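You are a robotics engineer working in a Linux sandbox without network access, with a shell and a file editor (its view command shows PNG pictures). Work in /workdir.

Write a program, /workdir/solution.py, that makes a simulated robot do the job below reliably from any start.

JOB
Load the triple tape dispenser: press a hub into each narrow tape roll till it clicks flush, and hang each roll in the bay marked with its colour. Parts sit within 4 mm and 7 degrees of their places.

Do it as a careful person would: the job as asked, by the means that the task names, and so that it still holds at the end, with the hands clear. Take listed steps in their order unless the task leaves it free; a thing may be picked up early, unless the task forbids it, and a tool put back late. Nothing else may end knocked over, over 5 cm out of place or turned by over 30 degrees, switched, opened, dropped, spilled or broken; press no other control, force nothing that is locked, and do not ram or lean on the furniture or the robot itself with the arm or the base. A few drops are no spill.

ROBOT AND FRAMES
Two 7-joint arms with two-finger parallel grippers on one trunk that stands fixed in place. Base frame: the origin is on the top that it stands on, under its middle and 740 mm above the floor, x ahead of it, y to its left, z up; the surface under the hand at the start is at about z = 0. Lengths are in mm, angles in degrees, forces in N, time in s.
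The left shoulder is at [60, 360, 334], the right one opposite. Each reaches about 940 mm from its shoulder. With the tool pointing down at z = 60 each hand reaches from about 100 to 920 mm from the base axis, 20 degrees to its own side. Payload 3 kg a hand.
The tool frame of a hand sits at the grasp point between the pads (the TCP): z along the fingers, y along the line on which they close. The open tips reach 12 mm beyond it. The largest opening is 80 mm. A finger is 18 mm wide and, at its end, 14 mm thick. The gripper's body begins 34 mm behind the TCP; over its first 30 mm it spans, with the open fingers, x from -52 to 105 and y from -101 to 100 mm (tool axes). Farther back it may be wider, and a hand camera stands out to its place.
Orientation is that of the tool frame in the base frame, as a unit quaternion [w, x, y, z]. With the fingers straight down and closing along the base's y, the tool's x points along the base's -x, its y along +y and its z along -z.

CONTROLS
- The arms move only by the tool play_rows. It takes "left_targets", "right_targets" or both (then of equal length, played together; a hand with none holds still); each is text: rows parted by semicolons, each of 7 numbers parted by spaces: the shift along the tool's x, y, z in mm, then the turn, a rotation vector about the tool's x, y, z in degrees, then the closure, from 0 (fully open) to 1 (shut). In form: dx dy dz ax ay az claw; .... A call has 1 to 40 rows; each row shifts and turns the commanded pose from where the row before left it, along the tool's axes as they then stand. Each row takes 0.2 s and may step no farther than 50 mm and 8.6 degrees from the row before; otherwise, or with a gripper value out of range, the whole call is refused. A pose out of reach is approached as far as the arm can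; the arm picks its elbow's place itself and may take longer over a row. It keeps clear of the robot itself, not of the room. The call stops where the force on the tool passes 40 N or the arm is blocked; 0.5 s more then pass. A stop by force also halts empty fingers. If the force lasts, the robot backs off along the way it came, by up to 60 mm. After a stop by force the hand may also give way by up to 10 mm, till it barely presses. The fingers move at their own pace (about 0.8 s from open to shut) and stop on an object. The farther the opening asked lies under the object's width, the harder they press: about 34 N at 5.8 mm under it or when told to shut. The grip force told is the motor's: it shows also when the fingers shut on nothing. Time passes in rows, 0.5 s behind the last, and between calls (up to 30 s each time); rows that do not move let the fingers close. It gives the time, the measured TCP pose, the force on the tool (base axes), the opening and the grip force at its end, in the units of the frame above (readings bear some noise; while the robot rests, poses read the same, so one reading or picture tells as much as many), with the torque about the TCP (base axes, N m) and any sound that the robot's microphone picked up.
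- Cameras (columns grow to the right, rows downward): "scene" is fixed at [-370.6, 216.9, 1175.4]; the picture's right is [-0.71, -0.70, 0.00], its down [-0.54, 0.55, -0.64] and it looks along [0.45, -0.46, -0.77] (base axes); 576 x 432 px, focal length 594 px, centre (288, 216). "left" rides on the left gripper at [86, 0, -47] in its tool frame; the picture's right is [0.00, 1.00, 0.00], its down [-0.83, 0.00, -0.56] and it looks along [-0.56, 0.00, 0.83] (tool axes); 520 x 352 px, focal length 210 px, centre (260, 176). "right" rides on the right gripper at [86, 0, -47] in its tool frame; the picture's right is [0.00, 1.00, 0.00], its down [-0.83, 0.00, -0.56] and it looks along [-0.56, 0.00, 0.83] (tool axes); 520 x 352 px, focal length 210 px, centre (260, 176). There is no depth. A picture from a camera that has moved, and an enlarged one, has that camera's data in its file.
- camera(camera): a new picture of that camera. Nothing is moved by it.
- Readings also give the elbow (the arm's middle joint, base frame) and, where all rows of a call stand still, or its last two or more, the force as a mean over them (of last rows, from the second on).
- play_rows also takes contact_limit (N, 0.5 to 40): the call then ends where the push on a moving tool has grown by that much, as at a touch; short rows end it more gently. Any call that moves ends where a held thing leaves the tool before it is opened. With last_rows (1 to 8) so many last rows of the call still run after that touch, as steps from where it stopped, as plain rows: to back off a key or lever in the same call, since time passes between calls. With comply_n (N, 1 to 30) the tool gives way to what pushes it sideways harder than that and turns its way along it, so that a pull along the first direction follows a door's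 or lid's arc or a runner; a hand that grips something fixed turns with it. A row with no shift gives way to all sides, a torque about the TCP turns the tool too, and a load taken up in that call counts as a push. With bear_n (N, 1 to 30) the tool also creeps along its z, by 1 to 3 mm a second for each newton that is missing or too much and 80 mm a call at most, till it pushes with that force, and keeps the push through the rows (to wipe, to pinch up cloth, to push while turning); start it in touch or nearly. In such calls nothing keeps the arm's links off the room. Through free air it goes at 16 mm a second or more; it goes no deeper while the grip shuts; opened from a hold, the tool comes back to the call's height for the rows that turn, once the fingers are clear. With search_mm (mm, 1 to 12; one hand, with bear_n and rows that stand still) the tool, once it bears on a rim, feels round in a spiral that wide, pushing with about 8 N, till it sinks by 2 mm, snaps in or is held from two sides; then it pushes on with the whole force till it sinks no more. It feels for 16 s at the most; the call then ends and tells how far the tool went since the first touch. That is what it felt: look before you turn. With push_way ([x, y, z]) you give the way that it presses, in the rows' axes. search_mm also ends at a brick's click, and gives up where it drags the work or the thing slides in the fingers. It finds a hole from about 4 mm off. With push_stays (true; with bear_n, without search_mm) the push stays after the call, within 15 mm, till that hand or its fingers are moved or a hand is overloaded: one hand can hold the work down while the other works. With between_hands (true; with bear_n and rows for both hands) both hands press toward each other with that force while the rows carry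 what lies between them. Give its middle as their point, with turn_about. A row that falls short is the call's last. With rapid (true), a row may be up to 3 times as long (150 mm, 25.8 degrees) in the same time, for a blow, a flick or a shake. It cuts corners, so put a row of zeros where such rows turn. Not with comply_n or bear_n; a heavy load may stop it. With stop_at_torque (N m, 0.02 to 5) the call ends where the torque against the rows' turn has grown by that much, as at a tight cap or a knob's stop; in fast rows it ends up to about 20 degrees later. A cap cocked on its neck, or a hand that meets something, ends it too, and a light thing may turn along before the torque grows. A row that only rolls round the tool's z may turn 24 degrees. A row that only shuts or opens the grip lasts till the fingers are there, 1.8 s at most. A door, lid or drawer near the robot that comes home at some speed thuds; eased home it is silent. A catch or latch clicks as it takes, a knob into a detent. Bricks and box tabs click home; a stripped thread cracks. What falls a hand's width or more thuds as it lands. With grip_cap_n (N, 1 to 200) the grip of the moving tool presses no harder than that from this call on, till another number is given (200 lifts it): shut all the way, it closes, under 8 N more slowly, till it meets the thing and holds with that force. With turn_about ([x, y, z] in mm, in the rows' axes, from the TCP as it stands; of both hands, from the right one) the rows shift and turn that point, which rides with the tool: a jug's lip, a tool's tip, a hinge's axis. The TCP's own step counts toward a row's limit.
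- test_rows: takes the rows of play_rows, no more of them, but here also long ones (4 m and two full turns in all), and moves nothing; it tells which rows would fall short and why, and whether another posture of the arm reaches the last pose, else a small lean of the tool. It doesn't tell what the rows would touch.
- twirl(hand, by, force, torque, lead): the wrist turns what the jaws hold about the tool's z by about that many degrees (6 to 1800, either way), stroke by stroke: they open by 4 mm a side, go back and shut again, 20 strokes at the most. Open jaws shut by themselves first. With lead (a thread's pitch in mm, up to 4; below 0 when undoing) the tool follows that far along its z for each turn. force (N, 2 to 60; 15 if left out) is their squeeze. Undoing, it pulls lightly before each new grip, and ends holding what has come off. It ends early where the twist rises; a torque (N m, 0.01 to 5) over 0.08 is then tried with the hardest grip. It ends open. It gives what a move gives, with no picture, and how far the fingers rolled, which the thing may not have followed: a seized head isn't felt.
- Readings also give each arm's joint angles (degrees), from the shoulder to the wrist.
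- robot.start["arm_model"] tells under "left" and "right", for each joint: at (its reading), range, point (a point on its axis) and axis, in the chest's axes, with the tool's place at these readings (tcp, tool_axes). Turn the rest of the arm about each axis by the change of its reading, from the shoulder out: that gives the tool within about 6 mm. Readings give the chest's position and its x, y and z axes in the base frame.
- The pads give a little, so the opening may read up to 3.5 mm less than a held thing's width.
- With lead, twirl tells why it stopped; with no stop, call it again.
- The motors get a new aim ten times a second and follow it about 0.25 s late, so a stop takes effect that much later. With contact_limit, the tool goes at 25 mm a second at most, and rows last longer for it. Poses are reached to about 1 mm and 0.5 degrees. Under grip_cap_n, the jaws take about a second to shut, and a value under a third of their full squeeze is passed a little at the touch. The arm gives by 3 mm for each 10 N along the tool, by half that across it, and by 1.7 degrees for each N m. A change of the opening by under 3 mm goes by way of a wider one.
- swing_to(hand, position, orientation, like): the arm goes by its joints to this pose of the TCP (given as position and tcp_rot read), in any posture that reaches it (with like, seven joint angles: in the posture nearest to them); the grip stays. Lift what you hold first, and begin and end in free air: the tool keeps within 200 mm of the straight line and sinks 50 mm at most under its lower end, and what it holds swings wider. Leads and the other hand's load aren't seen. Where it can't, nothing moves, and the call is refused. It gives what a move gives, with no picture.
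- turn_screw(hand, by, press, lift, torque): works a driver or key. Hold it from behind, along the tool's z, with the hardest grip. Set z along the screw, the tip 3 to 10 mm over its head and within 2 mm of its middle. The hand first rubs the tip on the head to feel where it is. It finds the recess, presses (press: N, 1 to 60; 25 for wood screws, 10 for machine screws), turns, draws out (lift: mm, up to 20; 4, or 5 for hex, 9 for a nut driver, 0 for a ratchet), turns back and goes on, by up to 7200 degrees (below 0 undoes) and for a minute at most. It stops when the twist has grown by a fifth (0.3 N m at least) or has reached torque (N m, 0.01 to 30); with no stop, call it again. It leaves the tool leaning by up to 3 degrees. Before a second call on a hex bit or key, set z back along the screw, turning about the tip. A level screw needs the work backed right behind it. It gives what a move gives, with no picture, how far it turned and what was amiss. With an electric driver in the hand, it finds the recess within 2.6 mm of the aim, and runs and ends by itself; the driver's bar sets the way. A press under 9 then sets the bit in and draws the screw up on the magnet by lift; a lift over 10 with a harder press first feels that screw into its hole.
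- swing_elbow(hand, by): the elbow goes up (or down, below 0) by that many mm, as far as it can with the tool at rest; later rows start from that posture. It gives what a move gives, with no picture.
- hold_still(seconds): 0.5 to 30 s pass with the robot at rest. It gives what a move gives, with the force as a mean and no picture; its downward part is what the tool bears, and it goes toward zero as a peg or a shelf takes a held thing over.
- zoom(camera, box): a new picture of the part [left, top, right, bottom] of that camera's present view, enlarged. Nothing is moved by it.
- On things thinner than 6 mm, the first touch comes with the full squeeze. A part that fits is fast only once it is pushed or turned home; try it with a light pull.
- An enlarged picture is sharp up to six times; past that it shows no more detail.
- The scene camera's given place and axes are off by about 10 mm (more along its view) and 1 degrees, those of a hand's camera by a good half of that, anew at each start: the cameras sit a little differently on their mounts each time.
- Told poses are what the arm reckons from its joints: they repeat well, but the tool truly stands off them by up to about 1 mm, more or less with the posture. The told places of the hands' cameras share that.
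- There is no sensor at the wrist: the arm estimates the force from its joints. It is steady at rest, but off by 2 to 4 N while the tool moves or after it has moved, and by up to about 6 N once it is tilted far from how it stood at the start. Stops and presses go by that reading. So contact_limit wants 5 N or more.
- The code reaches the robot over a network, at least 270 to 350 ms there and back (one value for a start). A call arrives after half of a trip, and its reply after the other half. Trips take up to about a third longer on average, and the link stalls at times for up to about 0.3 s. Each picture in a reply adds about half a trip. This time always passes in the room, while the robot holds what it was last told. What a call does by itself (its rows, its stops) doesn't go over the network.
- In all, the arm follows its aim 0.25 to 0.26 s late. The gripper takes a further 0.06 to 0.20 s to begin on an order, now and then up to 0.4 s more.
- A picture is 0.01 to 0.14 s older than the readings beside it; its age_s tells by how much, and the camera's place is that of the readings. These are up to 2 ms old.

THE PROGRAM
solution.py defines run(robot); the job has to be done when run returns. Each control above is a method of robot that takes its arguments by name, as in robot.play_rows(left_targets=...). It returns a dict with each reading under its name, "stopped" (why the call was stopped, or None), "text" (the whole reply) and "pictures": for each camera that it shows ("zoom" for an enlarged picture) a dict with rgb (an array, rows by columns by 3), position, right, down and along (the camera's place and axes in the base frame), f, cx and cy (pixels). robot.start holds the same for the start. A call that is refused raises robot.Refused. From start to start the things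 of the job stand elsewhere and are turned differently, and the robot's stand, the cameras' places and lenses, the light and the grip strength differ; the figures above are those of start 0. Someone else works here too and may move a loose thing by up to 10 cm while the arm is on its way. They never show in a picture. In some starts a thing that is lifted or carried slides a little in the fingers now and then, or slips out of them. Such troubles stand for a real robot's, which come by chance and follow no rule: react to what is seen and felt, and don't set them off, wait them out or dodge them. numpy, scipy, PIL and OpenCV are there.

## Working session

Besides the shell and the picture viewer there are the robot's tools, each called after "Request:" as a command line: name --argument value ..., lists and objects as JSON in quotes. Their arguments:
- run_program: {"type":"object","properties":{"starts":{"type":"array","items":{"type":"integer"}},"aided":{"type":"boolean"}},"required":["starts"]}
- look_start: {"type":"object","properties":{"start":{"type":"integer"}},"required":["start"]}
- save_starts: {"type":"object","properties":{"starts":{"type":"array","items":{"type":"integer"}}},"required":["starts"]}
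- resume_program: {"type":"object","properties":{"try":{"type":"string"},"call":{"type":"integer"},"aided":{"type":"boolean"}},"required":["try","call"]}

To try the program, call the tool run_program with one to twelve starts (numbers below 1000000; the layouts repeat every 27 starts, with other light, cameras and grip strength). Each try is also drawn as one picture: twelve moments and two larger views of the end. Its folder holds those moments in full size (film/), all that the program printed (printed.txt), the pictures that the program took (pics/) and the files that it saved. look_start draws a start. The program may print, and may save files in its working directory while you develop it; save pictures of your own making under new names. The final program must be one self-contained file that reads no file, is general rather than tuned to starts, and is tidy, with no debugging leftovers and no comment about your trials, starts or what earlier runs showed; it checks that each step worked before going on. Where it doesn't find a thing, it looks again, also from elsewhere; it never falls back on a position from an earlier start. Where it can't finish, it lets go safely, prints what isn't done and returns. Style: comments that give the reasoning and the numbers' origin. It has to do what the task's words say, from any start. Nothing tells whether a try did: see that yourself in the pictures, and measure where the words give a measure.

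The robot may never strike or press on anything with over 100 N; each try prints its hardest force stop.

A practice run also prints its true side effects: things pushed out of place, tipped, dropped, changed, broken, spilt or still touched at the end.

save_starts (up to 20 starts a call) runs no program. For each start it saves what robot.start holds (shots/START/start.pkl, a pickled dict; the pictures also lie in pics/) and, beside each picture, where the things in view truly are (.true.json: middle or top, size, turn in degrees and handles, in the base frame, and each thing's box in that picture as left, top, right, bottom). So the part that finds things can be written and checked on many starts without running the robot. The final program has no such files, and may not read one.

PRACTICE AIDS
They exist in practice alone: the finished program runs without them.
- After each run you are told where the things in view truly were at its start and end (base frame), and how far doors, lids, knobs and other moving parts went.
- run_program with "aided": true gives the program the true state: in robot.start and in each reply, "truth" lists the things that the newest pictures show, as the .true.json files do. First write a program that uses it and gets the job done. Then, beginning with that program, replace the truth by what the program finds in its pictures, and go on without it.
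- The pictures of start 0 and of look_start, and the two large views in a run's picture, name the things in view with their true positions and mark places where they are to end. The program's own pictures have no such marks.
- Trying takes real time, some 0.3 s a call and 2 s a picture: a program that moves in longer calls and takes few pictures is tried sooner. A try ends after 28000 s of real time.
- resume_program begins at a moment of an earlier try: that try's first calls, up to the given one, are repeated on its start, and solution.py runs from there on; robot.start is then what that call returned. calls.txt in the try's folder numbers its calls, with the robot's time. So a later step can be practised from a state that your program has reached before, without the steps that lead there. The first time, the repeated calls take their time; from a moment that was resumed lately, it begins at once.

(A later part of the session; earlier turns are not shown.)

```bash
cd /workdir && cat src/d_bench.py
```

```text
# --------------------------------------------------------------------------------- the bench

class Part:
    """A roll (with its colour) or a hub, where it was last seen."""

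    def __init__(self, pose, colour=None):
        self.pose, self.colour = pose, colour
        self.name = f"the {colour} roll" if colour else "a hub"
        self.radius = ROLL_R if colour else HUB_R
        self.outline = roll_outline(colour) if colour else hub_outline
        self.set_aside = False


BACK_WALL = 748.0  # its x; the bench ends 15 short of it
TURNS = [Pose(R=face @ rot(turn * Z)) for face in (np.eye(3), DOWN) for turn in range(0, 360, 10)]


def parts_in(view):
    rolls = [Part(pose, colour) for colour in BAY_X if (pose := lying_roll(view, colour))]
    return rolls + [Part(pose) for pose in standing_hubs(view)]


class Bench:
    """What is known of the bench, and where the right hand has room on it."""

    def __init__(self):
        self.dispenser = self.board = None
        self.rolls, self.hubs = {}, []  # the hubs are those that are not in a roll
        # The colours that have a hub in them, and those of them whose hub has snapped home.
        self.filled, self.pressed = set(), set()
        self.lean = self.turn = 0  # of the hand and the wrist, where there is a choice

    def parts(self, but=()):
        return [part for part in (*self.rolls.values(), *self.hubs) if part not in but]

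    def add(self, part):
        """Notes a part that was seen, unless it is known already. A hub may be in a roll."""
        if part.colour:
            self.rolls.setdefault(part.colour, part)
            self.rolls = {c: self.rolls[c] for c in BAY_X if c in self.rolls}
            return
        # Stacked parts have their middles 24 or more apart, so a nearer hub is in the roll.
        around = {c for c, roll in self.rolls.items() if norm(part.pose.p - roll.pose.p) < 18}
        self.filled |= around
        if not around and all(norm(part.pose.p - hub.pose.p) > 30 for hub in self.hubs):
            self.hubs.append(part)

    def missing(self):
        return ([Part(None, colour) for colour in BAY_X if colour not in self.rolls]
                + [Part(None) for _ in range(3 - len(self.hubs) - len(self.filled))])

    def move_dispenser(self, pose):
        for roll in list(filter(self.hangs, self.parts())):
            roll.pose = pose @ self.dispenser.inverse() @ roll.pose
        self.dispenser = pose

    def at_hand(self):
        """The parts that are not finished and have nothing on them."""
        return [part for part in self.parts() if not self.hangs(part) and not self.covered(part)]

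    def bare(self, part):
        return part.colour is not None and part.colour not in self.filled

    def unhung(self):
        return [c for c in BAY_X if c not in self.rolls or not self.hangs(self.rolls[c])]

    def blockers(self, but=()):
        return [(part.pose, part.radius) for part in self.parts(but)]

    def bay(self, colour):
        return self.dispenser @ Pose([BAY_X[colour], SLOT_Y, AXLE_Z], frame(X, Y))

    def hangs(self, part):
        if part.colour not in self.pressed:
            return False
        off = self.bay(part.colour).inverse() @ part.pose
        return norm(off.p) < 8 and off.tilt < 7  # with a pin out of its slot it is 12 or more off

    def seated(self, part):
        """Whether it is a roll that lies flat over a hole; the pin has 10 mm of play there."""
        off = part.pose.p - HALF * Z - self.board(HOLES)
        return part.colour is not None and part.pose.tilt < 3 and norm(off).min() < 6

    @property
    def wall(self):
        """The side wall's y at its nearest.

        The work place ends 610 or more to the right of the dispenser and 335 of the roll board,
        and the robot's stand needs the room up to -550.
        """
        clues = [thing.p[1] - room for thing, room in ((self.dispenser, 610), (self.board, 335))
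                 if thing]
        return min(max(clues, default=0), -550)

    def gaps(self, points, but=()):
        """The distance from each point to anything known."""
        # The feet of both arms, as wide as the robot keeps clear of them, and its pole.
        gaps = [to_cylinder(points - [x, y, 0], radius, 340)
                for x, y, radius in ((60, 360, 102), (60, -360, 102), (0, 0, 65))]
        for part in self.parts(but):
            local = part.pose.local(points)
            gaps += [to_cylinder(local, part.radius, HALF), to_cylinder(local, PIN_R, PIN_HALF)]
        if self.dispenser:
            gaps.append(to_dispenser(self.dispenser.local(points)))
        return np.min([*gaps, points[:, 1] - self.wall, BACK_WALL - points[:, 0]], axis=0)

    def gap(self, points, but=()):
        return self.gaps(points, but).min()

    def overhang(self, points):
        """How far the points reach, on average, to where other things may stand.

        Leaflets stand at the back, from x = 440 on and to 330 right of the dispenser; they are
        265 high and lean back by half that. Another job's parts, 45 high, begin 345 left of it.
        """
        x, y, z = points.T
        y = y - self.dispenser.p[1] if self.dispenser else 0 * y
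        leaflet = np.minimum.reduce([x - 440 - 0.45 * z, 285 - z, y + 330])
        return np.maximum(leaflet, np.minimum(y - 345, 55 - z)).clip(0).mean()

    def room(self, tool, opening, part=None):
        """The hand's least distance to anything; the fingers may touch the given part."""
        hull = tool(HAND)
        return min(self.gap(hull, [part]), hull[:, 2].min() - BOARD_Z,
                   self.gap(tool(finger_points(opening)), [part]))

    def elbow_room(self, joints):
        """The distance of the elbow's housing, which reaches 125, to the side wall."""
        return -np.inf if joints is None else chain(joints)[3].p[1] - 125 - self.wall

    def foresee(self, joints, poses):
        """How many of the poses the arm will follow at ease, and how many clear of the wall."""
        least = min(self.elbow_room(joints) - 1, 0)
        easy = len(poses)
        for count, pose in enumerate(poses):
            joints = follow(joints, pose)
            room = self.elbow_room(joints)
            if room < 15 or (joints.clip(LOWEST, HIGHEST) != joints).any():
                easy = min(easy, count)
            if room < least:
                return easy, count
        return easy, len(poses)

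    def best_hold(self, place, grip, part):
        """The best tool pose that has the part at this place in this grip, and its cost.

        Rolls and hubs are round and alike on both faces, so the hand is free to turn about
        their axle and to come from either side.
        """
        best = (np.inf, None)
        for turn in TURNS:
            tool = place @ turn @ grip.pose.inverse()
            out = way_out(tool, grip)
            joints = posture(tool) if tool.axis[2] < -0.5 and out[2] > -0.2 else None
            if joints is None or abs(joints[4]) > 70:
                continue
            # The costs also favour an untwisted forearm and an elbow short of its stop.
            cost = (0.4 * abs(tool.tilt - self.lean) + 0.03 * abs(joints[6] - self.turn)
                    + 0.1 * abs(joints[4]) + 0.5 * max(0, joints[3] - 162)
                    + 5 * self.overhang(tool(HAND)))
            if cost > best[0]:
                continue
            poses = [tool, above(tool)] + ([above(tool, up=out)] if out[2] < 0.9 else [])
            elbow = min(self.elbow_room(posture(pose)) for pose in poses)
            if elbow < 10:
                continue
            room = min(self.room(pose, grip.opening, part) for pose in poses)
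            cost += 0.12 * max(0, 18 - room) ** 2 + max(0, 45 - elbow)
            if room > 3 and cost < best[0]:  # parts and poses are good to about 1 mm each
                best = (cost, tool)
        return best

    def free(self, spot, part, margin=4):
        """Whether the part could lie at the spot."""
        return self.gap(spot + 0.9 * drum_points(part.radius), [part]) > margin and all(
            apart(other.pose.p, spot) > part.radius + other.radius + margin
            for other in self.parts(but=[part]) if other.pose.tilt < 45)

    def covered(self, part):
        """Whether another part lies on it or in it."""
        return any(apart(other.pose.p, part.pose.p) < part.radius + other.radius - 12
                   and other.pose.p[2] > part.pose.p[2] + (-5 if part.colour else 5)
                   for other in self.parts(but=[part]) if other.pose.tilt < 60)

    def spare_spot(self, part):
        """The nearest empty place on the bench where the arm can take the part at any lean."""
        def cost(spot):  # in easy reach, off the holes, and with room for the gripper's body
            return (apart(spot, part.pose.p) + 10 * max(0, abs(apart(spot, SHOULDER) - 450) - 110)
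                    + 20 * max(0, ROLL_R + part.radius + 15 - apart(spot, holes).min())
                    + 3 * max(0, 110 - self.gap(spot[None] + 90 * Z, [part]))
                    + sum(1000 * (not self.free(spot, part, margin)) for margin in (5, 20, 45)))

        holes = self.board(HOLES)
        ys = self.dispenser.p[1] + np.arange(-440, 281, 30)
        return min(grid(range(170, 381, 30), ys, [0]), key=cost)

    def within_reach(self, tool):
        """The pose, moved out from the arm's foot as far as the arm needs to take it."""
        outward = unit((tool.p - SHOULDER) * [1, 1, 0])
        for extra in np.arange(0, 540 - apart(tool.p, SHOULDER), 10):
            pose = tool + extra * outward
            if self.elbow_room(posture(pose)) > 30 and apart(pose(HAND), SHOULDER).min() > 104:
                return pose
        return tool

    def way(self, start, goal, opening, part, grip, lowest=0):
        """The lowest clear way round the arm's foot; a part that slips has not far to fall."""
        def room(tool):
            load = (tool @ grip.pose)(drum_points(part.radius)) if part else tool.p[None]
            over = self.overhang(np.r_[tool(HAND), load])
            return min(self.room(tool, opening, part), self.gap(load, [part]),
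                       load[:, 2].min() - BOARD_Z, 25) - 10 * over

        needed = min(room(start), room(goal), 22) - 2
        if apart(start.p, goal.p) > 170:  # rise first, in case something is moved into the way
            lowest = max(lowest, goal.p[2] - 60)
        best = (-np.inf, None)
        heights = [z for z in (0, 110, 160, 200, 260, 330) if z >= lowest]
        for height, straighten in itertools.product(heights, (False, True)):
            ends = [self.within_reach(end + max(0, height - end.p[2]) * Z) for end in (start, goal)]
            if straighten:  # a leaning hand sweeps wide as it turns
                ends[1:1] = [from_polar(to_polar(end) * [1, 1, 1, 1, 0, 0]) for end in ends]
            poses = map(self.within_reach, through([start, *ends, goal])[:-1])
            poses = through([start, *poses, goal])
            least = min(map(room, poses))
            if least > needed:
                return poses
            if least - height / 100 > best[0]:
                best = (least - height / 100, poses)
        return best[1]


def relate_readings(views):
    """How the told TCP, which moves go by, follows from the camera's told pose.

    Gives their steady offset of about 1 mm in the base frame, and the tool's pose in the
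    camera's frame. Turning the hand between the views tells the two apart.
    """
    terms = np.concatenate([np.c_[-np.eye(3), view.told.R] for view in views])
    gaps = np.concatenate([view.tool.p - view.told.p for view in views])
    offset, place = np.linalg.lstsq(terms, gaps, rcond=None)[0].reshape(2, 3)
    axes = Rotation.from_matrix([view.told.R.T @ view.tool.R for view in views]).mean()
    return offset, Pose(place, axes.as_matrix())


# A mark (with its colour) or the end of a hub's pin, as one view shows it.
Sight = collections.namedtuple("Sight", "view pixel height colour")


def landmarks(view):
    if dispenser := dispenser_in(view):
        for colour, x in BAY_X.items():
            yield Sight(view, view.pixel(dispenser([x, MARK_Y, MARK_Z])), MARK_Z, colour)
    for hub in standing_hubs(view):
        hub, support = fit([view], hub, pin_outline, FLAT, (2, 1.5))
        if support > 0.8:
            yield Sight(view, view.pixel(hub(PIN_HALF * Z)), PIN_TOP, None)


def calibrate(views):
    """Finds how the camera sits on its mount, from marks and pins seen from several sides."""
    readings = relate_readings(views)

    def corrected(mount):
        for view in views:
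            view.correct(mount, *readings)
        return views

    def sights_with(mount):
        return [sight for view in corrected(mount) for sight in landmarks(view)]

    def spot(sight):
        return sight.view.ground(sight.pixel, sight.height)

    def misses(x):
        corrected(x[:6])
        # A mount is off by about 5 mm, twice that along the view, and by 0.6 degrees.
        errors = [x[:3] / [5, 5, 10], x[3:6] / 0.6]
        for point, group in zip(x[6:].reshape(-1, 3), groups):
            # A pin's height is the less sure one, as a hub may stand on the bench or on a board.
            errors.append([(point[2] - group[0].height) / (0.3 if group[0].colour else 3)])
            # A fitted outline gives its middle to about a quarter of a pixel.
            errors += [(sight.view.pixel(point) - sight.pixel) / 0.25 for sight in group]
        return np.concatenate(errors)

    # Landmarks are known by their size, so the search begins at the range that shows the most.
    mount = max((np.r_[along * Z, 0 * Z] for along in (0, -16, 16, -32, 32)),
                key=lambda mount: len(sights_with(mount)))
    for tolerance, loss in ((45, "soft_l1"), (8, "cauchy")):
        sights = sights_with(mount)
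        groups = [group for colour in (*BAY_X, None)
                  for group in clusters([s for s in sights if s.colour == colour], spot, tolerance)
                  if len(group) > 1]
        if sum(map(len, groups)) < 9:
            raise Setback("too few marks and pins were seen to calibrate the camera")
        x = least_squares(misses, np.r_[mount, *(spot(group[0]) for group in groups)],
                          loss=loss, f_scale=2).x
        mount = x[:6]
    if (abs(misses(x)) > 3).mean() > 0.15 or max(map(len, groups)) < 4:
        raise Setback("the views do not agree on how the camera sits")
    return (mount, *readings)


def clusters(items, place, tolerance):
    groups = []
    for item in items:
        for group in groups:
            if apart(np.mean([place(member) for member in group], axis=0), place(item)) < tolerance:
                group.append(item)
                break
        else:
            groups.append([item])
    return groups


def settle(views, part, guess):
    """A part's pose from several views; level or upright at its resting height if that fits."""
    pose, support = fit(views, guess, part.outline, FREE, (10, 6, 4, 2.5, 1.5))
    # It rests on the bench or a board: on a face, on its pin's end or on its edge. A hub lies on
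    # its face only where a hole takes the pin.
    if pose.tilt < 4:
        heights = [PIN_HALF, BOARD_Z + HALF, BOARD_Z + PIN_HALF] + ([HALF] if part.colour else [])
        axes, freedom = frame(Z, X), FLAT
    elif pose.tilt > 86:
        heights = [part.radius, BOARD_Z + part.radius]
        axes, freedom = frame(pose.axis * [1, 1, 0], Z), ON_EDGE
    else:
        return pose, support
    height = min(heights, key=lambda z: abs(z - pose.p[2]))
    if abs(height - max(pose.p[2], min(heights))) > 4.5:  # it lies on something else
        return pose, support
    resting = Pose(views[0].ground(views[0].pixel(pose.p), height), axes)
    return fit(views, resting, part.outline, freedom, (3, 2, 1.5))
```

```bash
cd /workdir && cat src/e_job.py
```

```text
# ----------------------------------------------------------------------------------- the job

# The left arm goes by way of LEFT_VIA to wait high over its own side, with its elbow up.
LEFT_VIA = Pose([350, 250, 550], down(180))
LEFT_PARK, LEFT_PARK_JOINTS = Pose([328, 172, 895], down(145, -65)), [35, -45, 0, 100, 0, 60, 0]
# Where the bench is looked at from: x, and y from the dispenser. Each view spans 600 by 900.
SURVEY = [(330, -270), (340, 60), (300, 260), (190, -240), (170, 200), (410, -400), (380, -90)]
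SWING_Z = 150.0  # the hand may sink while the arm changes its posture
MOST_STEPS = 80  # an undisturbed job takes 13
MOST_SETBACKS = 9  # in a row


class Job:
    def __init__(self, robot):
        self.robot = robot
        self.arm, self.left = Arm(robot, "right"), Arm(robot, "left")
        self.bench = Bench()
        self.calibration = None
        self.view = None              # the latest picture
        self.held = self.grip = None  # what the hand holds, and how

    # Moving and looking

    def travel(self, goal):
        """Goes to the goal. The elbow drifts sideways on the way, which costs reach and may bring
        it to the wall; before it does, it is set upright where there is air under the hand."""
        arm, bench = self.arm, self.bench
        trip = (arm.pose, goal, arm.opening, self.held, self.grip)
        poses = bench.way(*trip)
        if bench.foresee(arm.joints, poses)[0] < len(poses):
            poses = bench.way(*trip, lowest=SWING_Z)
        upright = False
        while poses:
            count, clear = bench.foresee(arm.joints, poses)
            if count < len(poses):
                halts = [i for i, pose in enumerate([arm.pose, *poses])
                         if pose.p[2] > SWING_Z and (i or not upright)] or [len(poses)]
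                count = max((i for i in halts if i <= count), default=halts[0])
            if count > clear:
                raise Setback("the elbow would touch the wall")
            if count:
                arm.go(*poses[:count])
            poses, upright = poses[count:], True
            if poses and (joints := posture(arm.pose)) is not None:
                with contextlib.suppress(self.robot.Refused):
                    arm.swing(arm.pose, joints)

    def look(self):
        picture = self.robot.camera(camera="right")["pictures"]["right"]
        self.view = View(picture, self.arm.pose, self.arm.opening)
        if self.calibration:
            self.view.correct(*self.calibration)
        return self.view

    def look_over(self, x, y, z=320.0, turn=None, pitch=30.0):
        """A picture from above (x, y). At a pitch of 30 the camera looks straight down."""
        out = np.array([x, y, SHOULDER[2]]) - SHOULDER
        short = max(0, norm(out) - 560)  # this far the arm reaches at that height and pitch
        if turn is None:  # where the arm falls short, the picture's long side points outward
            turn = 80 if short else 0
        tool = Pose([x, y, z] - short * unit(out), down(bearing(out) + 180 - turn, pitch))
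        self.travel(self.bench.within_reach(tool))
        if not self.held:
            self.arm.jaws(80)
        return self.look()

    def look_at(self, points, near):
        """A picture that shows the points, from a pose as close to the given one as will do."""
        def cost(tool):  # reach, room and a steep, full view weigh far more than a detour
            view = self.view.moved(tool, self.arm.opening).past(self.load(tool))
            slant = 1 - unit(view.eye.p - points)[:, 2].min()
            room = self.bench.room(tool, view.opening, self.held)
            return (600 * (1 - view.shows(points).mean()) + 1000 * max(0, slant - 0.25)
                    + 0.3 * norm(tool.p - near.p) + 100 * self.bench.overhang(tool(HAND))
                    + 30 * max(0, 15 - room) + 1000 * (self.bench.elbow_room(posture(tool)) < 30))

        # With its side of the hand lowered, the camera would look too far along the bench.
        near = near @ Pose(R=rot(max(0, -10 - to_polar(near)[5]) * Y))
        shifts = [0 * Z, *50 * spokes(8), *100 * spokes(8), *150 * spokes(8)]
        self.travel(min((self.bench.within_reach(near + shift) for shift in shifts), key=cost))
        return self.look()

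    def load(self, tool):
        return [(tool @ self.grip.pose, self.held.radius)] if self.held else []

    def view_of(self, part, view):
        """The view, less what the hand's load and the other things hide of this part."""
        return view.past(self.bench.blockers(but=[part, self.held]) + self.load(view.tool),
                         self.bench.dispenser)

    def begin(self, shift):
        """Clears the bench of the left arm, and calibrates the right hand's camera."""
        if self.left.pose.p[2] < 800:
            for arm in (self.left, self.arm):  # first up, clear of the leaflets
                arm.go(arm.pose + max(0, 340 - arm.pose.p[2]) * Z)
            self.left.go(LEFT_VIA)
            self.left.swing(LEFT_PARK, LEFT_PARK_JOINTS)
        views = [self.look_over(330 + shift, -40), self.look_over(430, -310 + shift)]
        for view in views:  # new tries also allow for a camera that is far off along its view
            view.eye = view.told @ Pose(shift * Z)
        things = [hub.p for view in views for hub in standing_hubs(view)]
        for pose in filter(None, map(dispenser_in, views)):
            self.bench.dispenser = pose
            things.append(pose(MARK_Y * Y))
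        if not things:
            raise Setback("neither a hub nor the dispenser is in sight")
        # Turn the wrist over the one where the arm is most at ease.
        x, y, _ = min(things, key=lambda p: abs(apart(p, SHOULDER) - 420) + abs(p[0] - 280))
        views += [self.look_over(x + shift, y, 200, turn, 0) for turn in (80, -5, -90, -175)]
        self.calibration = calibrate(views)
        return views

    # Finding the things

    def survey(self, views=(), shift=0):
        """Finds all the things anew, from more and more places till none is missing."""
        seen = {view: parts_in(view) for view in views}
        if self.bench.pressed:  # the bays show best from straight above
            view = self.look_over(*self.bench.bay("green").p[:2] + shift)
            seen[view] = parts_in(view)
        for count, (x, y) in enumerate(SURVEY):
            middle = self.bench.dispenser.p[1] if self.bench.dispenser else 0
            view = self.look_over(x + shift, middle + y + shift)
            seen[view] = parts_in(view)
            if count and not (missing := self.gather(seen, thorough=count > 1)):
                return
        raise Setback(f"not found: {', '.join(missing)}")

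    def gather(self, seen, thorough):
        """Merges the sightings of the views into the bench; tells what is missing."""
        bench, views = self.bench, list(seen)
        if not any(map(self.locate_dispenser, reversed(views))):
            return ["the dispenser"]
        sights = [(view, part) for view in reversed(views) for part in seen[view]]
        bench.rolls, bench.hubs = {}, []
        for colour in (*BAY_X, None):
            if colour in bench.filled and (pose := self.hanging(colour, views)):
                bench.rolls[colour] = Part(pose, colour)
            groups = clusters([s for s in sights if s[1].colour == colour],
                              lambda sight: sight[1].pose.p, 15)
            for group in sorted(groups, key=len, reverse=True):
                part = group[0][1]
                part.pose, support = settle([view for view, _ in group], part, part.pose)
                if len(group) > 1 and support > 0.55:
                    bench.add(part)
        for part in bench.missing() if thorough else []:
            part.pose = self.search(part, views)
            if part.pose:
                bench.add(part)
        board = roll_board([view.past(bench.blockers()) for view in views])
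        bench.board = board or bench.board
        return [part.name for part in bench.missing()] + ([] if board else ["the roll board"])

    def search(self, part, views):
        """The pose of a part that may be anywhere and any way up, or None."""
        def vacant(points):
            return self.bench.gaps(points, but=[part]) > 3

        best = (None, 0.42)
        for middle in colour_clouds(views, part.colour or "dark", vacant):
            steep = sorted((view for view in views if view.shows(middle)),
                           key=lambda view: -unit(view.eye.p - middle)[2])[:3]
            steep = [self.view_of(part, view) for view in steep]
            pose, support = settle(steep, part, any_pose(steep, part.colour or "dark", middle))
            support -= 0.1 * (len(steep) < min(2, len(views)))  # one view leaves the range unsure
            # A part in a bay sinks little more than its radius into the dispenser's hull.
            depth = -self.bench.gap(pose(drum_points(part.radius)), [part])
            if support > best[1] and depth < 1.25 * part.radius:
                best = (pose, support)
        return best[0]

    def hanging(self, colour, views):
        """The pose of this roll if it stands in its bay."""
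        views = [view.past([], self.bench.dispenser) for view in views]
        pose, support = fit(views, self.bench.bay(colour), roll_outline(colour),
                            np.array([0.5, 0.5, 2, 0.3, 0.3, 0]), (4, 2.5, 1.5))
        rim = pose(drum_points(ROLL_R) * [1, 1, 0.8])
        coloured = max(share_of(view, colour, rim) for view in views)
        # An empty bay's walls give edges too, so the colour has to be there as well.
        return pose if support > 0.45 and coloured > 0.5 else None

    def locate_dispenser(self, view):
        """Updates the dispenser's pose; tells whether the view shows it."""
        view = view.past(self.load(view.tool))
        if pose := dispenser_in(view):
            mark = pose([0, MARK_Y, MARK_Z])
            guess = pose + (view.ground(view.pixel(mark), MARK_Z) - mark)
            self.bench.move_dispenser(fit([view], guess, marks_outline, FLAT_TURN, (3, 1.5))[0])
        return pose is not None

    def seek_dispenser(self):
        x, y, _ = self.bench.dispenser(MARK_Y * Y)
        if not any(self.locate_dispenser(self.look_over(min(x + dx, 440), y + dy))
                   for dx, dy in ((30, 0), (110, 110), (0, -130), (-60, 130))):
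            raise Setback("the dispenser's marks are not in sight")

    def find(self, part, near):
        """Looks at a part from close by and updates its pose. Gives the view."""
        bench = self.bench
        rim, dispenser = part.pose(drum_points(part.radius + 8)), bench.dispenser
        whole = self.look_at(rim, near)
        if dispenser_has_moved(whole, dispenser):
            self.seek_dispenser()
            if apart(dispenser.p, bench.dispenser.p) > 8:
                raise Moved("the dispenser has been moved")
            whole = self.look_at(rim, near)
        view = self.view_of(part, whole)
        pose, support = settle([view], part, part.pose)
        if support < 0.5:
            pose = next((seen.pose for seen in parts_in(whole) if seen.colour == part.colour
                         and bench.gap(seen.pose.p[None], [part]) > 0), None)
            pose = settle([view], part, pose)[0] if pose else self.search(part, [whole])
            if pose is None or apart(pose.p, part.pose.p) > 130:
                raise Setback(f"{part.name} is no longer where it was")
        shift, part.pose = apart(pose.p, part.pose.p), pose
        if shift > 8 or bench.hangs(part):
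            raise Moved(f"{part.name} has moved")
        return view

    # Taking and putting down

    def hold_for(self, place, grip, part):
        """The hold for a planned step, which may use up the 3 mm that the plan left spare."""
        for shift in (0 * Z, 3 * Z, *3 * spokes(8)):
            if tool := self.bench.best_hold(place + shift, grip, part)[1]:
                return tool + -shift
        raise Moved(f"there is no room for the hand with {part.name}")

    def grasp(self, part, grip):
        """Shuts the fingers on a part, after two looks at it from close by."""
        arm = self.arm
        arm.jaws(grip.opening)
        views = [self.find(part, above(self.hold_for(part.pose, grip, part), 100))]
        tool = self.hold_for(part.pose, grip, part)
        self.travel(above(tool, up=way_out(tool, grip)))
        # A second, slanted view gives height and tilt, and shows that the part is still there.
        views.append(self.view_of(part, self.look()))
        pose, _ = settle(views, part, part.pose)
        if fit(views[1:], pose, part.outline, FREE / 50, (2, 1.5))[1] < 0.4:
            raise Moved(f"{part.name} has moved")
        part.pose = turned_like(pose, tool @ grip.pose)
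        tool = part.pose @ grip.pose.inverse()
        if arm.feel(tool + 30 * way_out(tool, grip), tool) > 4:
            raise Setback(f"the fingers met something on the way to {part.name}")
        arm.sounds.clear()
        arm.jaws(0)
        if not arm.holds(grip.width):
            raise Setback(f"the fingers missed {part.name}")
        self.held, self.grip = part, grip._replace(pose=arm.pose.inverse() @ part.pose)

    def take(self, part, grip):
        self.grasp(part, grip)
        self.arm.go(self.arm.pose + 30 * Z, above(self.arm.pose), step=15)

    def check_grip(self, view):
        """Measures how the held part sits now; it can slide and pivot between the pads."""
        part, guess = self.held, self.grip.pose
        if not self.arm.holds(self.grip.width):
            raise Setback(f"{part.name} has slipped out of the hand")
        # The pads set it square to them, and it stays so.
        closing = np.round(abs(guess.R[1]))
        square = frame(guess.axis * (Y if closing[2] else X + Z), guess.R[:, 0])
        guess = Pose(R=square @ guess.R.T) @ guess
        pose, support = fit([view], view.tool @ guess, part.outline,
                            np.r_[10 - 8 * closing, 0.5 + 10 * closing], (14, 8, 5, 3, 2))
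        if support < 0.45:
            raise Setback(f"{part.name} does not sit in the hand as it should")
        self.grip = self.grip._replace(pose=view.tool.inverse() @ pose)

    def aim(self, tool):
        """Looks at the held part again, and shifts its hold by what it has slid since."""
        place = tool @ self.grip.pose
        self.check_grip(self.look())
        return turned_like(place, tool @ self.grip.pose) @ self.grip.pose.inverse()

    def release(self):
        arm = self.arm
        arm.jaws(self.grip.opening)
        self.held.pose, out = arm.pose @ self.grip.pose, way_out(arm.pose, self.grip)
        self.held = self.grip = None
        arm.go(arm.pose + 30 * out, above(arm.pose, up=out), step=20)

    def put(self, place):
        """Lowers the held part at this place till it touches, and lets go."""
        tool = self.hold_for(place, self.grip, self.held)
        self.travel(above(tool))
        tool = self.aim(tool)
        if self.arm.feel(tool + 25 * Z, tool) > 16:  # at a spare spot, a board may lie under it
            raise Setback(f"something is in the way of {self.held.name}")
        self.release()

    def carry(self, part, places, most=np.inf):
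        """Moves a part to the best of the places, given with their costs; tells if one would do."""
        bench = self.bench
        choices = [WALL_GRIPS] if bench.bare(part) else [PIN_GRIPS, CANTED_GRIPS]
        for grips in (*choices, edge_grips(part.radius)):
            best = (most, None, None)
            for grip in grips:
                first = bench.best_hold(part.pose, grip, part)[0]
                for place, cost in places.items():
                    cost += first + apart(place.p, part.pose.p) / 20
                    if cost < best[0]:
                        cost += bench.best_hold(place, grip, part)[0]
                    if cost < best[0]:
                        best = (cost, grip, place)
            if best[1]:
                self.take(part, best[1])
                self.put(best[2])
                return True
        return False

    # Pressing

    def check_seat(self, roll, grip):
        """Makes sure that the roll lies flat, and that a hole shows through its bore."""
        view = self.find(roll, above(self.hold_for(roll.pose, grip, roll), 120))
        # One view from above tells little of the tilt, so ask whether a flat roll fits it.
        level = Pose(view.ground(view.pixel(roll.pose.p), BOARD_Z + HALF))
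        roll.pose, flat = fit([view], level, roll.outline, FLAT, (3, 2, 1.5))
        hole, support = fit([view], roll.pose + -HALF * Z, hole_outline, FLAT, (7, 4, 2))
        if flat < 0.55 or support < 0.4 or apart(hole.p, roll.pose.p) > 7.5:
            raise Setback(f"{roll.name} does not lie over a hole")

    def press(self, hub, roll, grip):
        """Brings the hub to the roll. Its chamfer finds the bore from 2 off."""
        arm = self.arm
        self.take(hub, grip)
        for _ in range(3):
            self.check_seat(roll, self.grip)
            self.check_grip(self.view)
            tool = self.hold_for(roll.pose, self.grip, roll)
            self.travel(above(tool))
            tool = self.aim(tool)
            view = self.view_of(roll, self.view)
            if fit([view], roll.pose, roll.outline, FLAT / 50, (3, 2))[1] < 0.3:
                continue  # the roll is gone from under the hub
            if arm.feel(tool + 32 * Z, tool, step=3) < 14:  # on the rim it stops 20 to 24 short
                self.bench.hubs.remove(hub)
                self.bench.filled.add(roll.colour)
                return self.push_home(roll)
            arm.go(above(tool), step=15)
        raise Setback(f"the hub does not enter {roll.name}")

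    def push_home(self, roll):
        """Presses the hub down till it snaps; the board stops its drum flush with the roll."""
        arm = self.arm
        for force in (14, 25):  # gently first, and well under the 40 N at which the arm stops
            arm.play([np.zeros(6)] * 8, bear_n=force, push_way=(-Z @ arm.pose.R).tolist())
            proud = (arm.pose @ self.grip.pose).p[2] - BOARD_Z - HALF
            arm.play([np.r_[force / 4 * Z @ arm.pose.R, 0, 0, 0]])  # the arm gave 0.3 mm per N
            if arm.sounds[-1:] == ["snap"]:
                break
        self.release()
        # A hub that fell into the roll may have snapped before; it is then home, and silent.
        if arm.sounds[-1:] != ["snap"] and proud > 1:
            raise Setback(f"the hub has not snapped into {roll.name}")
        self.bench.pressed.add(roll.colour)

    # Hanging

    def hang(self, roll):
        """Lowers the held roll into its bay till its pins lie on the bottom of the slots."""
        arm, bench = self.arm, self.bench
        self.grip = self.grip._replace(opening=BAY_OPENING)
        for _ in range(3):
            marks = bench.dispenser(grid(range(-75, 76, 25), [MARK_Y - 18, MARK_Y + 18], [MARK_Z]))
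            tool = self.hold_for(bench.bay(roll.colour), self.grip, roll)
            if not self.locate_dispenser(self.look_at(marks, above(tool, 115))):
                self.seek_dispenser()
            tool = self.hold_for(bench.bay(roll.colour), self.grip, roll)
            self.travel(tool + 110 * Z)
            tool = self.aim(tool)
            if dispenser_has_moved(self.view, bench.dispenser):
                continue
            # At 85 up, the roll is 11 over the walls. On top of these its pins would stop 25 short.
            if arm.feel(tool + 85 * Z, tool + -2 * Z) < 12:
                break
            arm.go(tool + 110 * Z, step=15)
        else:
            raise Setback(f"{roll.name} does not go into its bay")
        self.release()
        roll.pose = self.hanging(roll.colour, [self.look()]) or roll.pose + 25 * Z
        if arm.sounds[-1:] == ["pop"]:
            bench.pressed.discard(roll.colour)
            raise Setback(f"the hub has come loose in {roll.name}")
        if not bench.hangs(roll):
            raise Setback(f"{roll.name} does not hang in its bay")

    # Choosing the next step. Each of these tells whether it found something to do.

    def pin_costs(self, part, place=None):
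        return np.array([self.bench.best_hold(place or part.pose, grip, part)[0]
                         for grip in PIN_GRIPS])

    def seat_one(self):
        """Lays a roll over a hole of the board."""
        bench = self.bench
        moves = [(roll, Pose(hole + HALF * Z))
                 for roll in bench.at_hand() for hole in bench.board(HOLES)
                 if roll.colour not in {None, *bench.pressed} and not bench.seated(roll)
                 and bench.free(hole, roll)]
        moves.sort(key=lambda move: apart(move[0].pose.p, move[1].p))
        return any(self.pin_costs(roll, place).min() < np.inf and self.carry(roll, {place: 0})
                   for roll, place in moves)

    def press_one(self):
        bench = self.bench
        seated = list(filter(bench.seated, bench.at_hand()))
        for roll in seated:
            if roll.colour in bench.filled - bench.pressed:  # its hub sits loose
                self.grasp(roll, PIN_GRIPS[self.pin_costs(roll).argmin()])
                self.push_home(roll)
                return True
        # A hub goes in with the lean that it was taken with, so pair them to suit both ends.
        hubs = [part for part in bench.at_hand() if not part.colour]
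        rolls = list(filter(bench.bare, seated))[:len(hubs)]
        costs = {part: np.minimum(self.pin_costs(part), 1000) for part in rolls + hubs}
        hubs = min(itertools.permutations(hubs, len(rolls)), key=lambda hubs: sum(
            (costs[hub] + costs[roll]).min() for hub, roll in zip(hubs, rolls)))
        for hub, roll in zip(hubs, rolls):
            # If no lean suits both well, the hub is first moved to a spare spot instead.
            cost = costs[hub] + costs[roll]
            if cost.min() < min(costs[hub].min() + costs[roll].min() + 40, 1000):
                self.press(hub, roll, PIN_GRIPS[cost.argmin()])
                return True
        return False

    def stand_one(self):
        """Stands a pressed roll on its edge: the hand takes the pin at a lean of 45 degrees, and
        leans as far the other way. It stands 38 beside a free hole, so wholly on the board."""
        bench = self.bench
        rolls = [part for part in bench.at_hand() if part.colour in bench.pressed]
        # The roll that is easiest to get at goes first, as that makes room for the others.
        for most, roll in itertools.product((90, 150, np.inf), rolls):
            spots = [hole for hole in bench.board(HOLES) if bench.free(hole, roll)]
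            spots += [bench.spare_spot(roll)] if most > 90 else []
            places = [Pose(spot + ROLL_R * Z + 38 * axle, frame(axle, Z))
                      for spot in spots for axle in spokes(16)]
            if self.carry(roll, {place: bench.best_hold(place, edge_grips(ROLL_R)[0], roll)[0]
                                 for place in places
                                 if bench.gap(place(drum_points(ROLL_R)), [roll]) > 10}, most):
                return True
        return False

    def hang_one(self):
        """Takes a standing roll by its faces and hangs it in its bay."""
        bench = self.bench
        for roll, grip in itertools.product(bench.at_hand(), edge_grips(ROLL_R)):
            if (roll.colour in bench.pressed and roll.pose.tilt > 45
                    and bench.best_hold(roll.pose, grip, roll)[1]):
                self.take(roll, grip)
                self.hang(roll)
                return True
        return False

    def set_one_aside(self, parts):
        """Moves a part that is in the way, or hard to get at, to a spare spot.

        It is laid flat, unless it can only be taken by its faces, as in a bay.
        """
        for part in sorted(parts, key=lambda part: -part.pose.p[2]):
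            spot = self.bench.spare_spot(part)
            places = {Pose(spot + part.radius * Z, frame(axle, Z)): 100 for axle in spokes(8)[:4]}
            places[Pose(spot + (HALF if self.bench.bare(part) else PIN_HALF) * Z)] = 0
            if not part.set_aside and self.carry(part, places):
                part.set_aside = True
                return True
        return False

    def step(self):
        """Does the next thing that is due. All hubs go in before a roll is hung, if they can."""
        bench = self.bench
        waiting = [part for part in bench.at_hand()
                   if not bench.seated(part) and part.colour not in bench.pressed]
        if not (self.seat_one() or self.press_one() or self.set_one_aside(waiting)
                or self.hang_one() or self.stand_one() or self.set_one_aside(bench.at_hand())):
            raise Setback("the hand cannot get at the parts that are left")

    def let_go(self):
        """After a setback: sets down what is still held where it was, and draws the hand back."""
        arm = self.arm
        arm.note(self.robot.hold_still(seconds=1.0))
        if self.held and arm.sounds[-1:] == ["pop"]:
            self.bench.pressed.discard(self.held.colour)
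        if self.held and arm.holds(self.grip.width):
            tool = self.hold_for(self.held.pose, self.grip, self.held)
            self.travel(above(tool))
            arm.feel(tool + 30 * Z, tool)
            self.release()
        else:
            self.held = self.grip = None
            arm.jaws(min(80, arm.opening + 8))
            if arm.pose.p[2] < 140:
                arm.go(arm.pose + -15 * arm.pose.axis, above(arm.pose), step=20)

    def set_down_here(self):
        """The last resort for a part that cannot be taken back."""
        if self.held and self.arm.holds(self.grip.width):
            self.arm.feel(self.arm.pose + (15 - self.arm.pose.p[2]) * Z)
            self.release()


def run(robot):
    job = Job(robot)
    setbacks, known, upset = 0, False, False
    for _ in range(MOST_STEPS):
        try:
            if upset:
                job.let_go()
                upset = False
            # New tries look from other places, and come at the parts from other sides.
            shift = (0, 30, -20)[setbacks % 3]
            job.bench.lean, job.bench.turn = ((0, 0), (20, -70), (10, 60))[setbacks // 2 % 3]
            if not known:
                job.survey(() if job.calibration else job.begin(shift), shift)
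                if not job.bench.unhung():
                    return
            job.step()
            setbacks, known = 0, bool(job.bench.unhung())  # the finished job gets a last look
        except (Setback, robot.Refused) as setback:
            print(f"Setback: {setback}")
            setbacks, known, upset = setbacks + 1, isinstance(setback, Moved), True
            if setbacks == MOST_SETBACKS:
                break
    for way_to_let_go in (job.let_go, job.set_down_here):
        with contextlib.suppress(Setback, robot.Refused):
            way_to_let_go()
    print(f"Not done: no roll hangs in these bays: {', '.join(job.bench.unhung())}")
```

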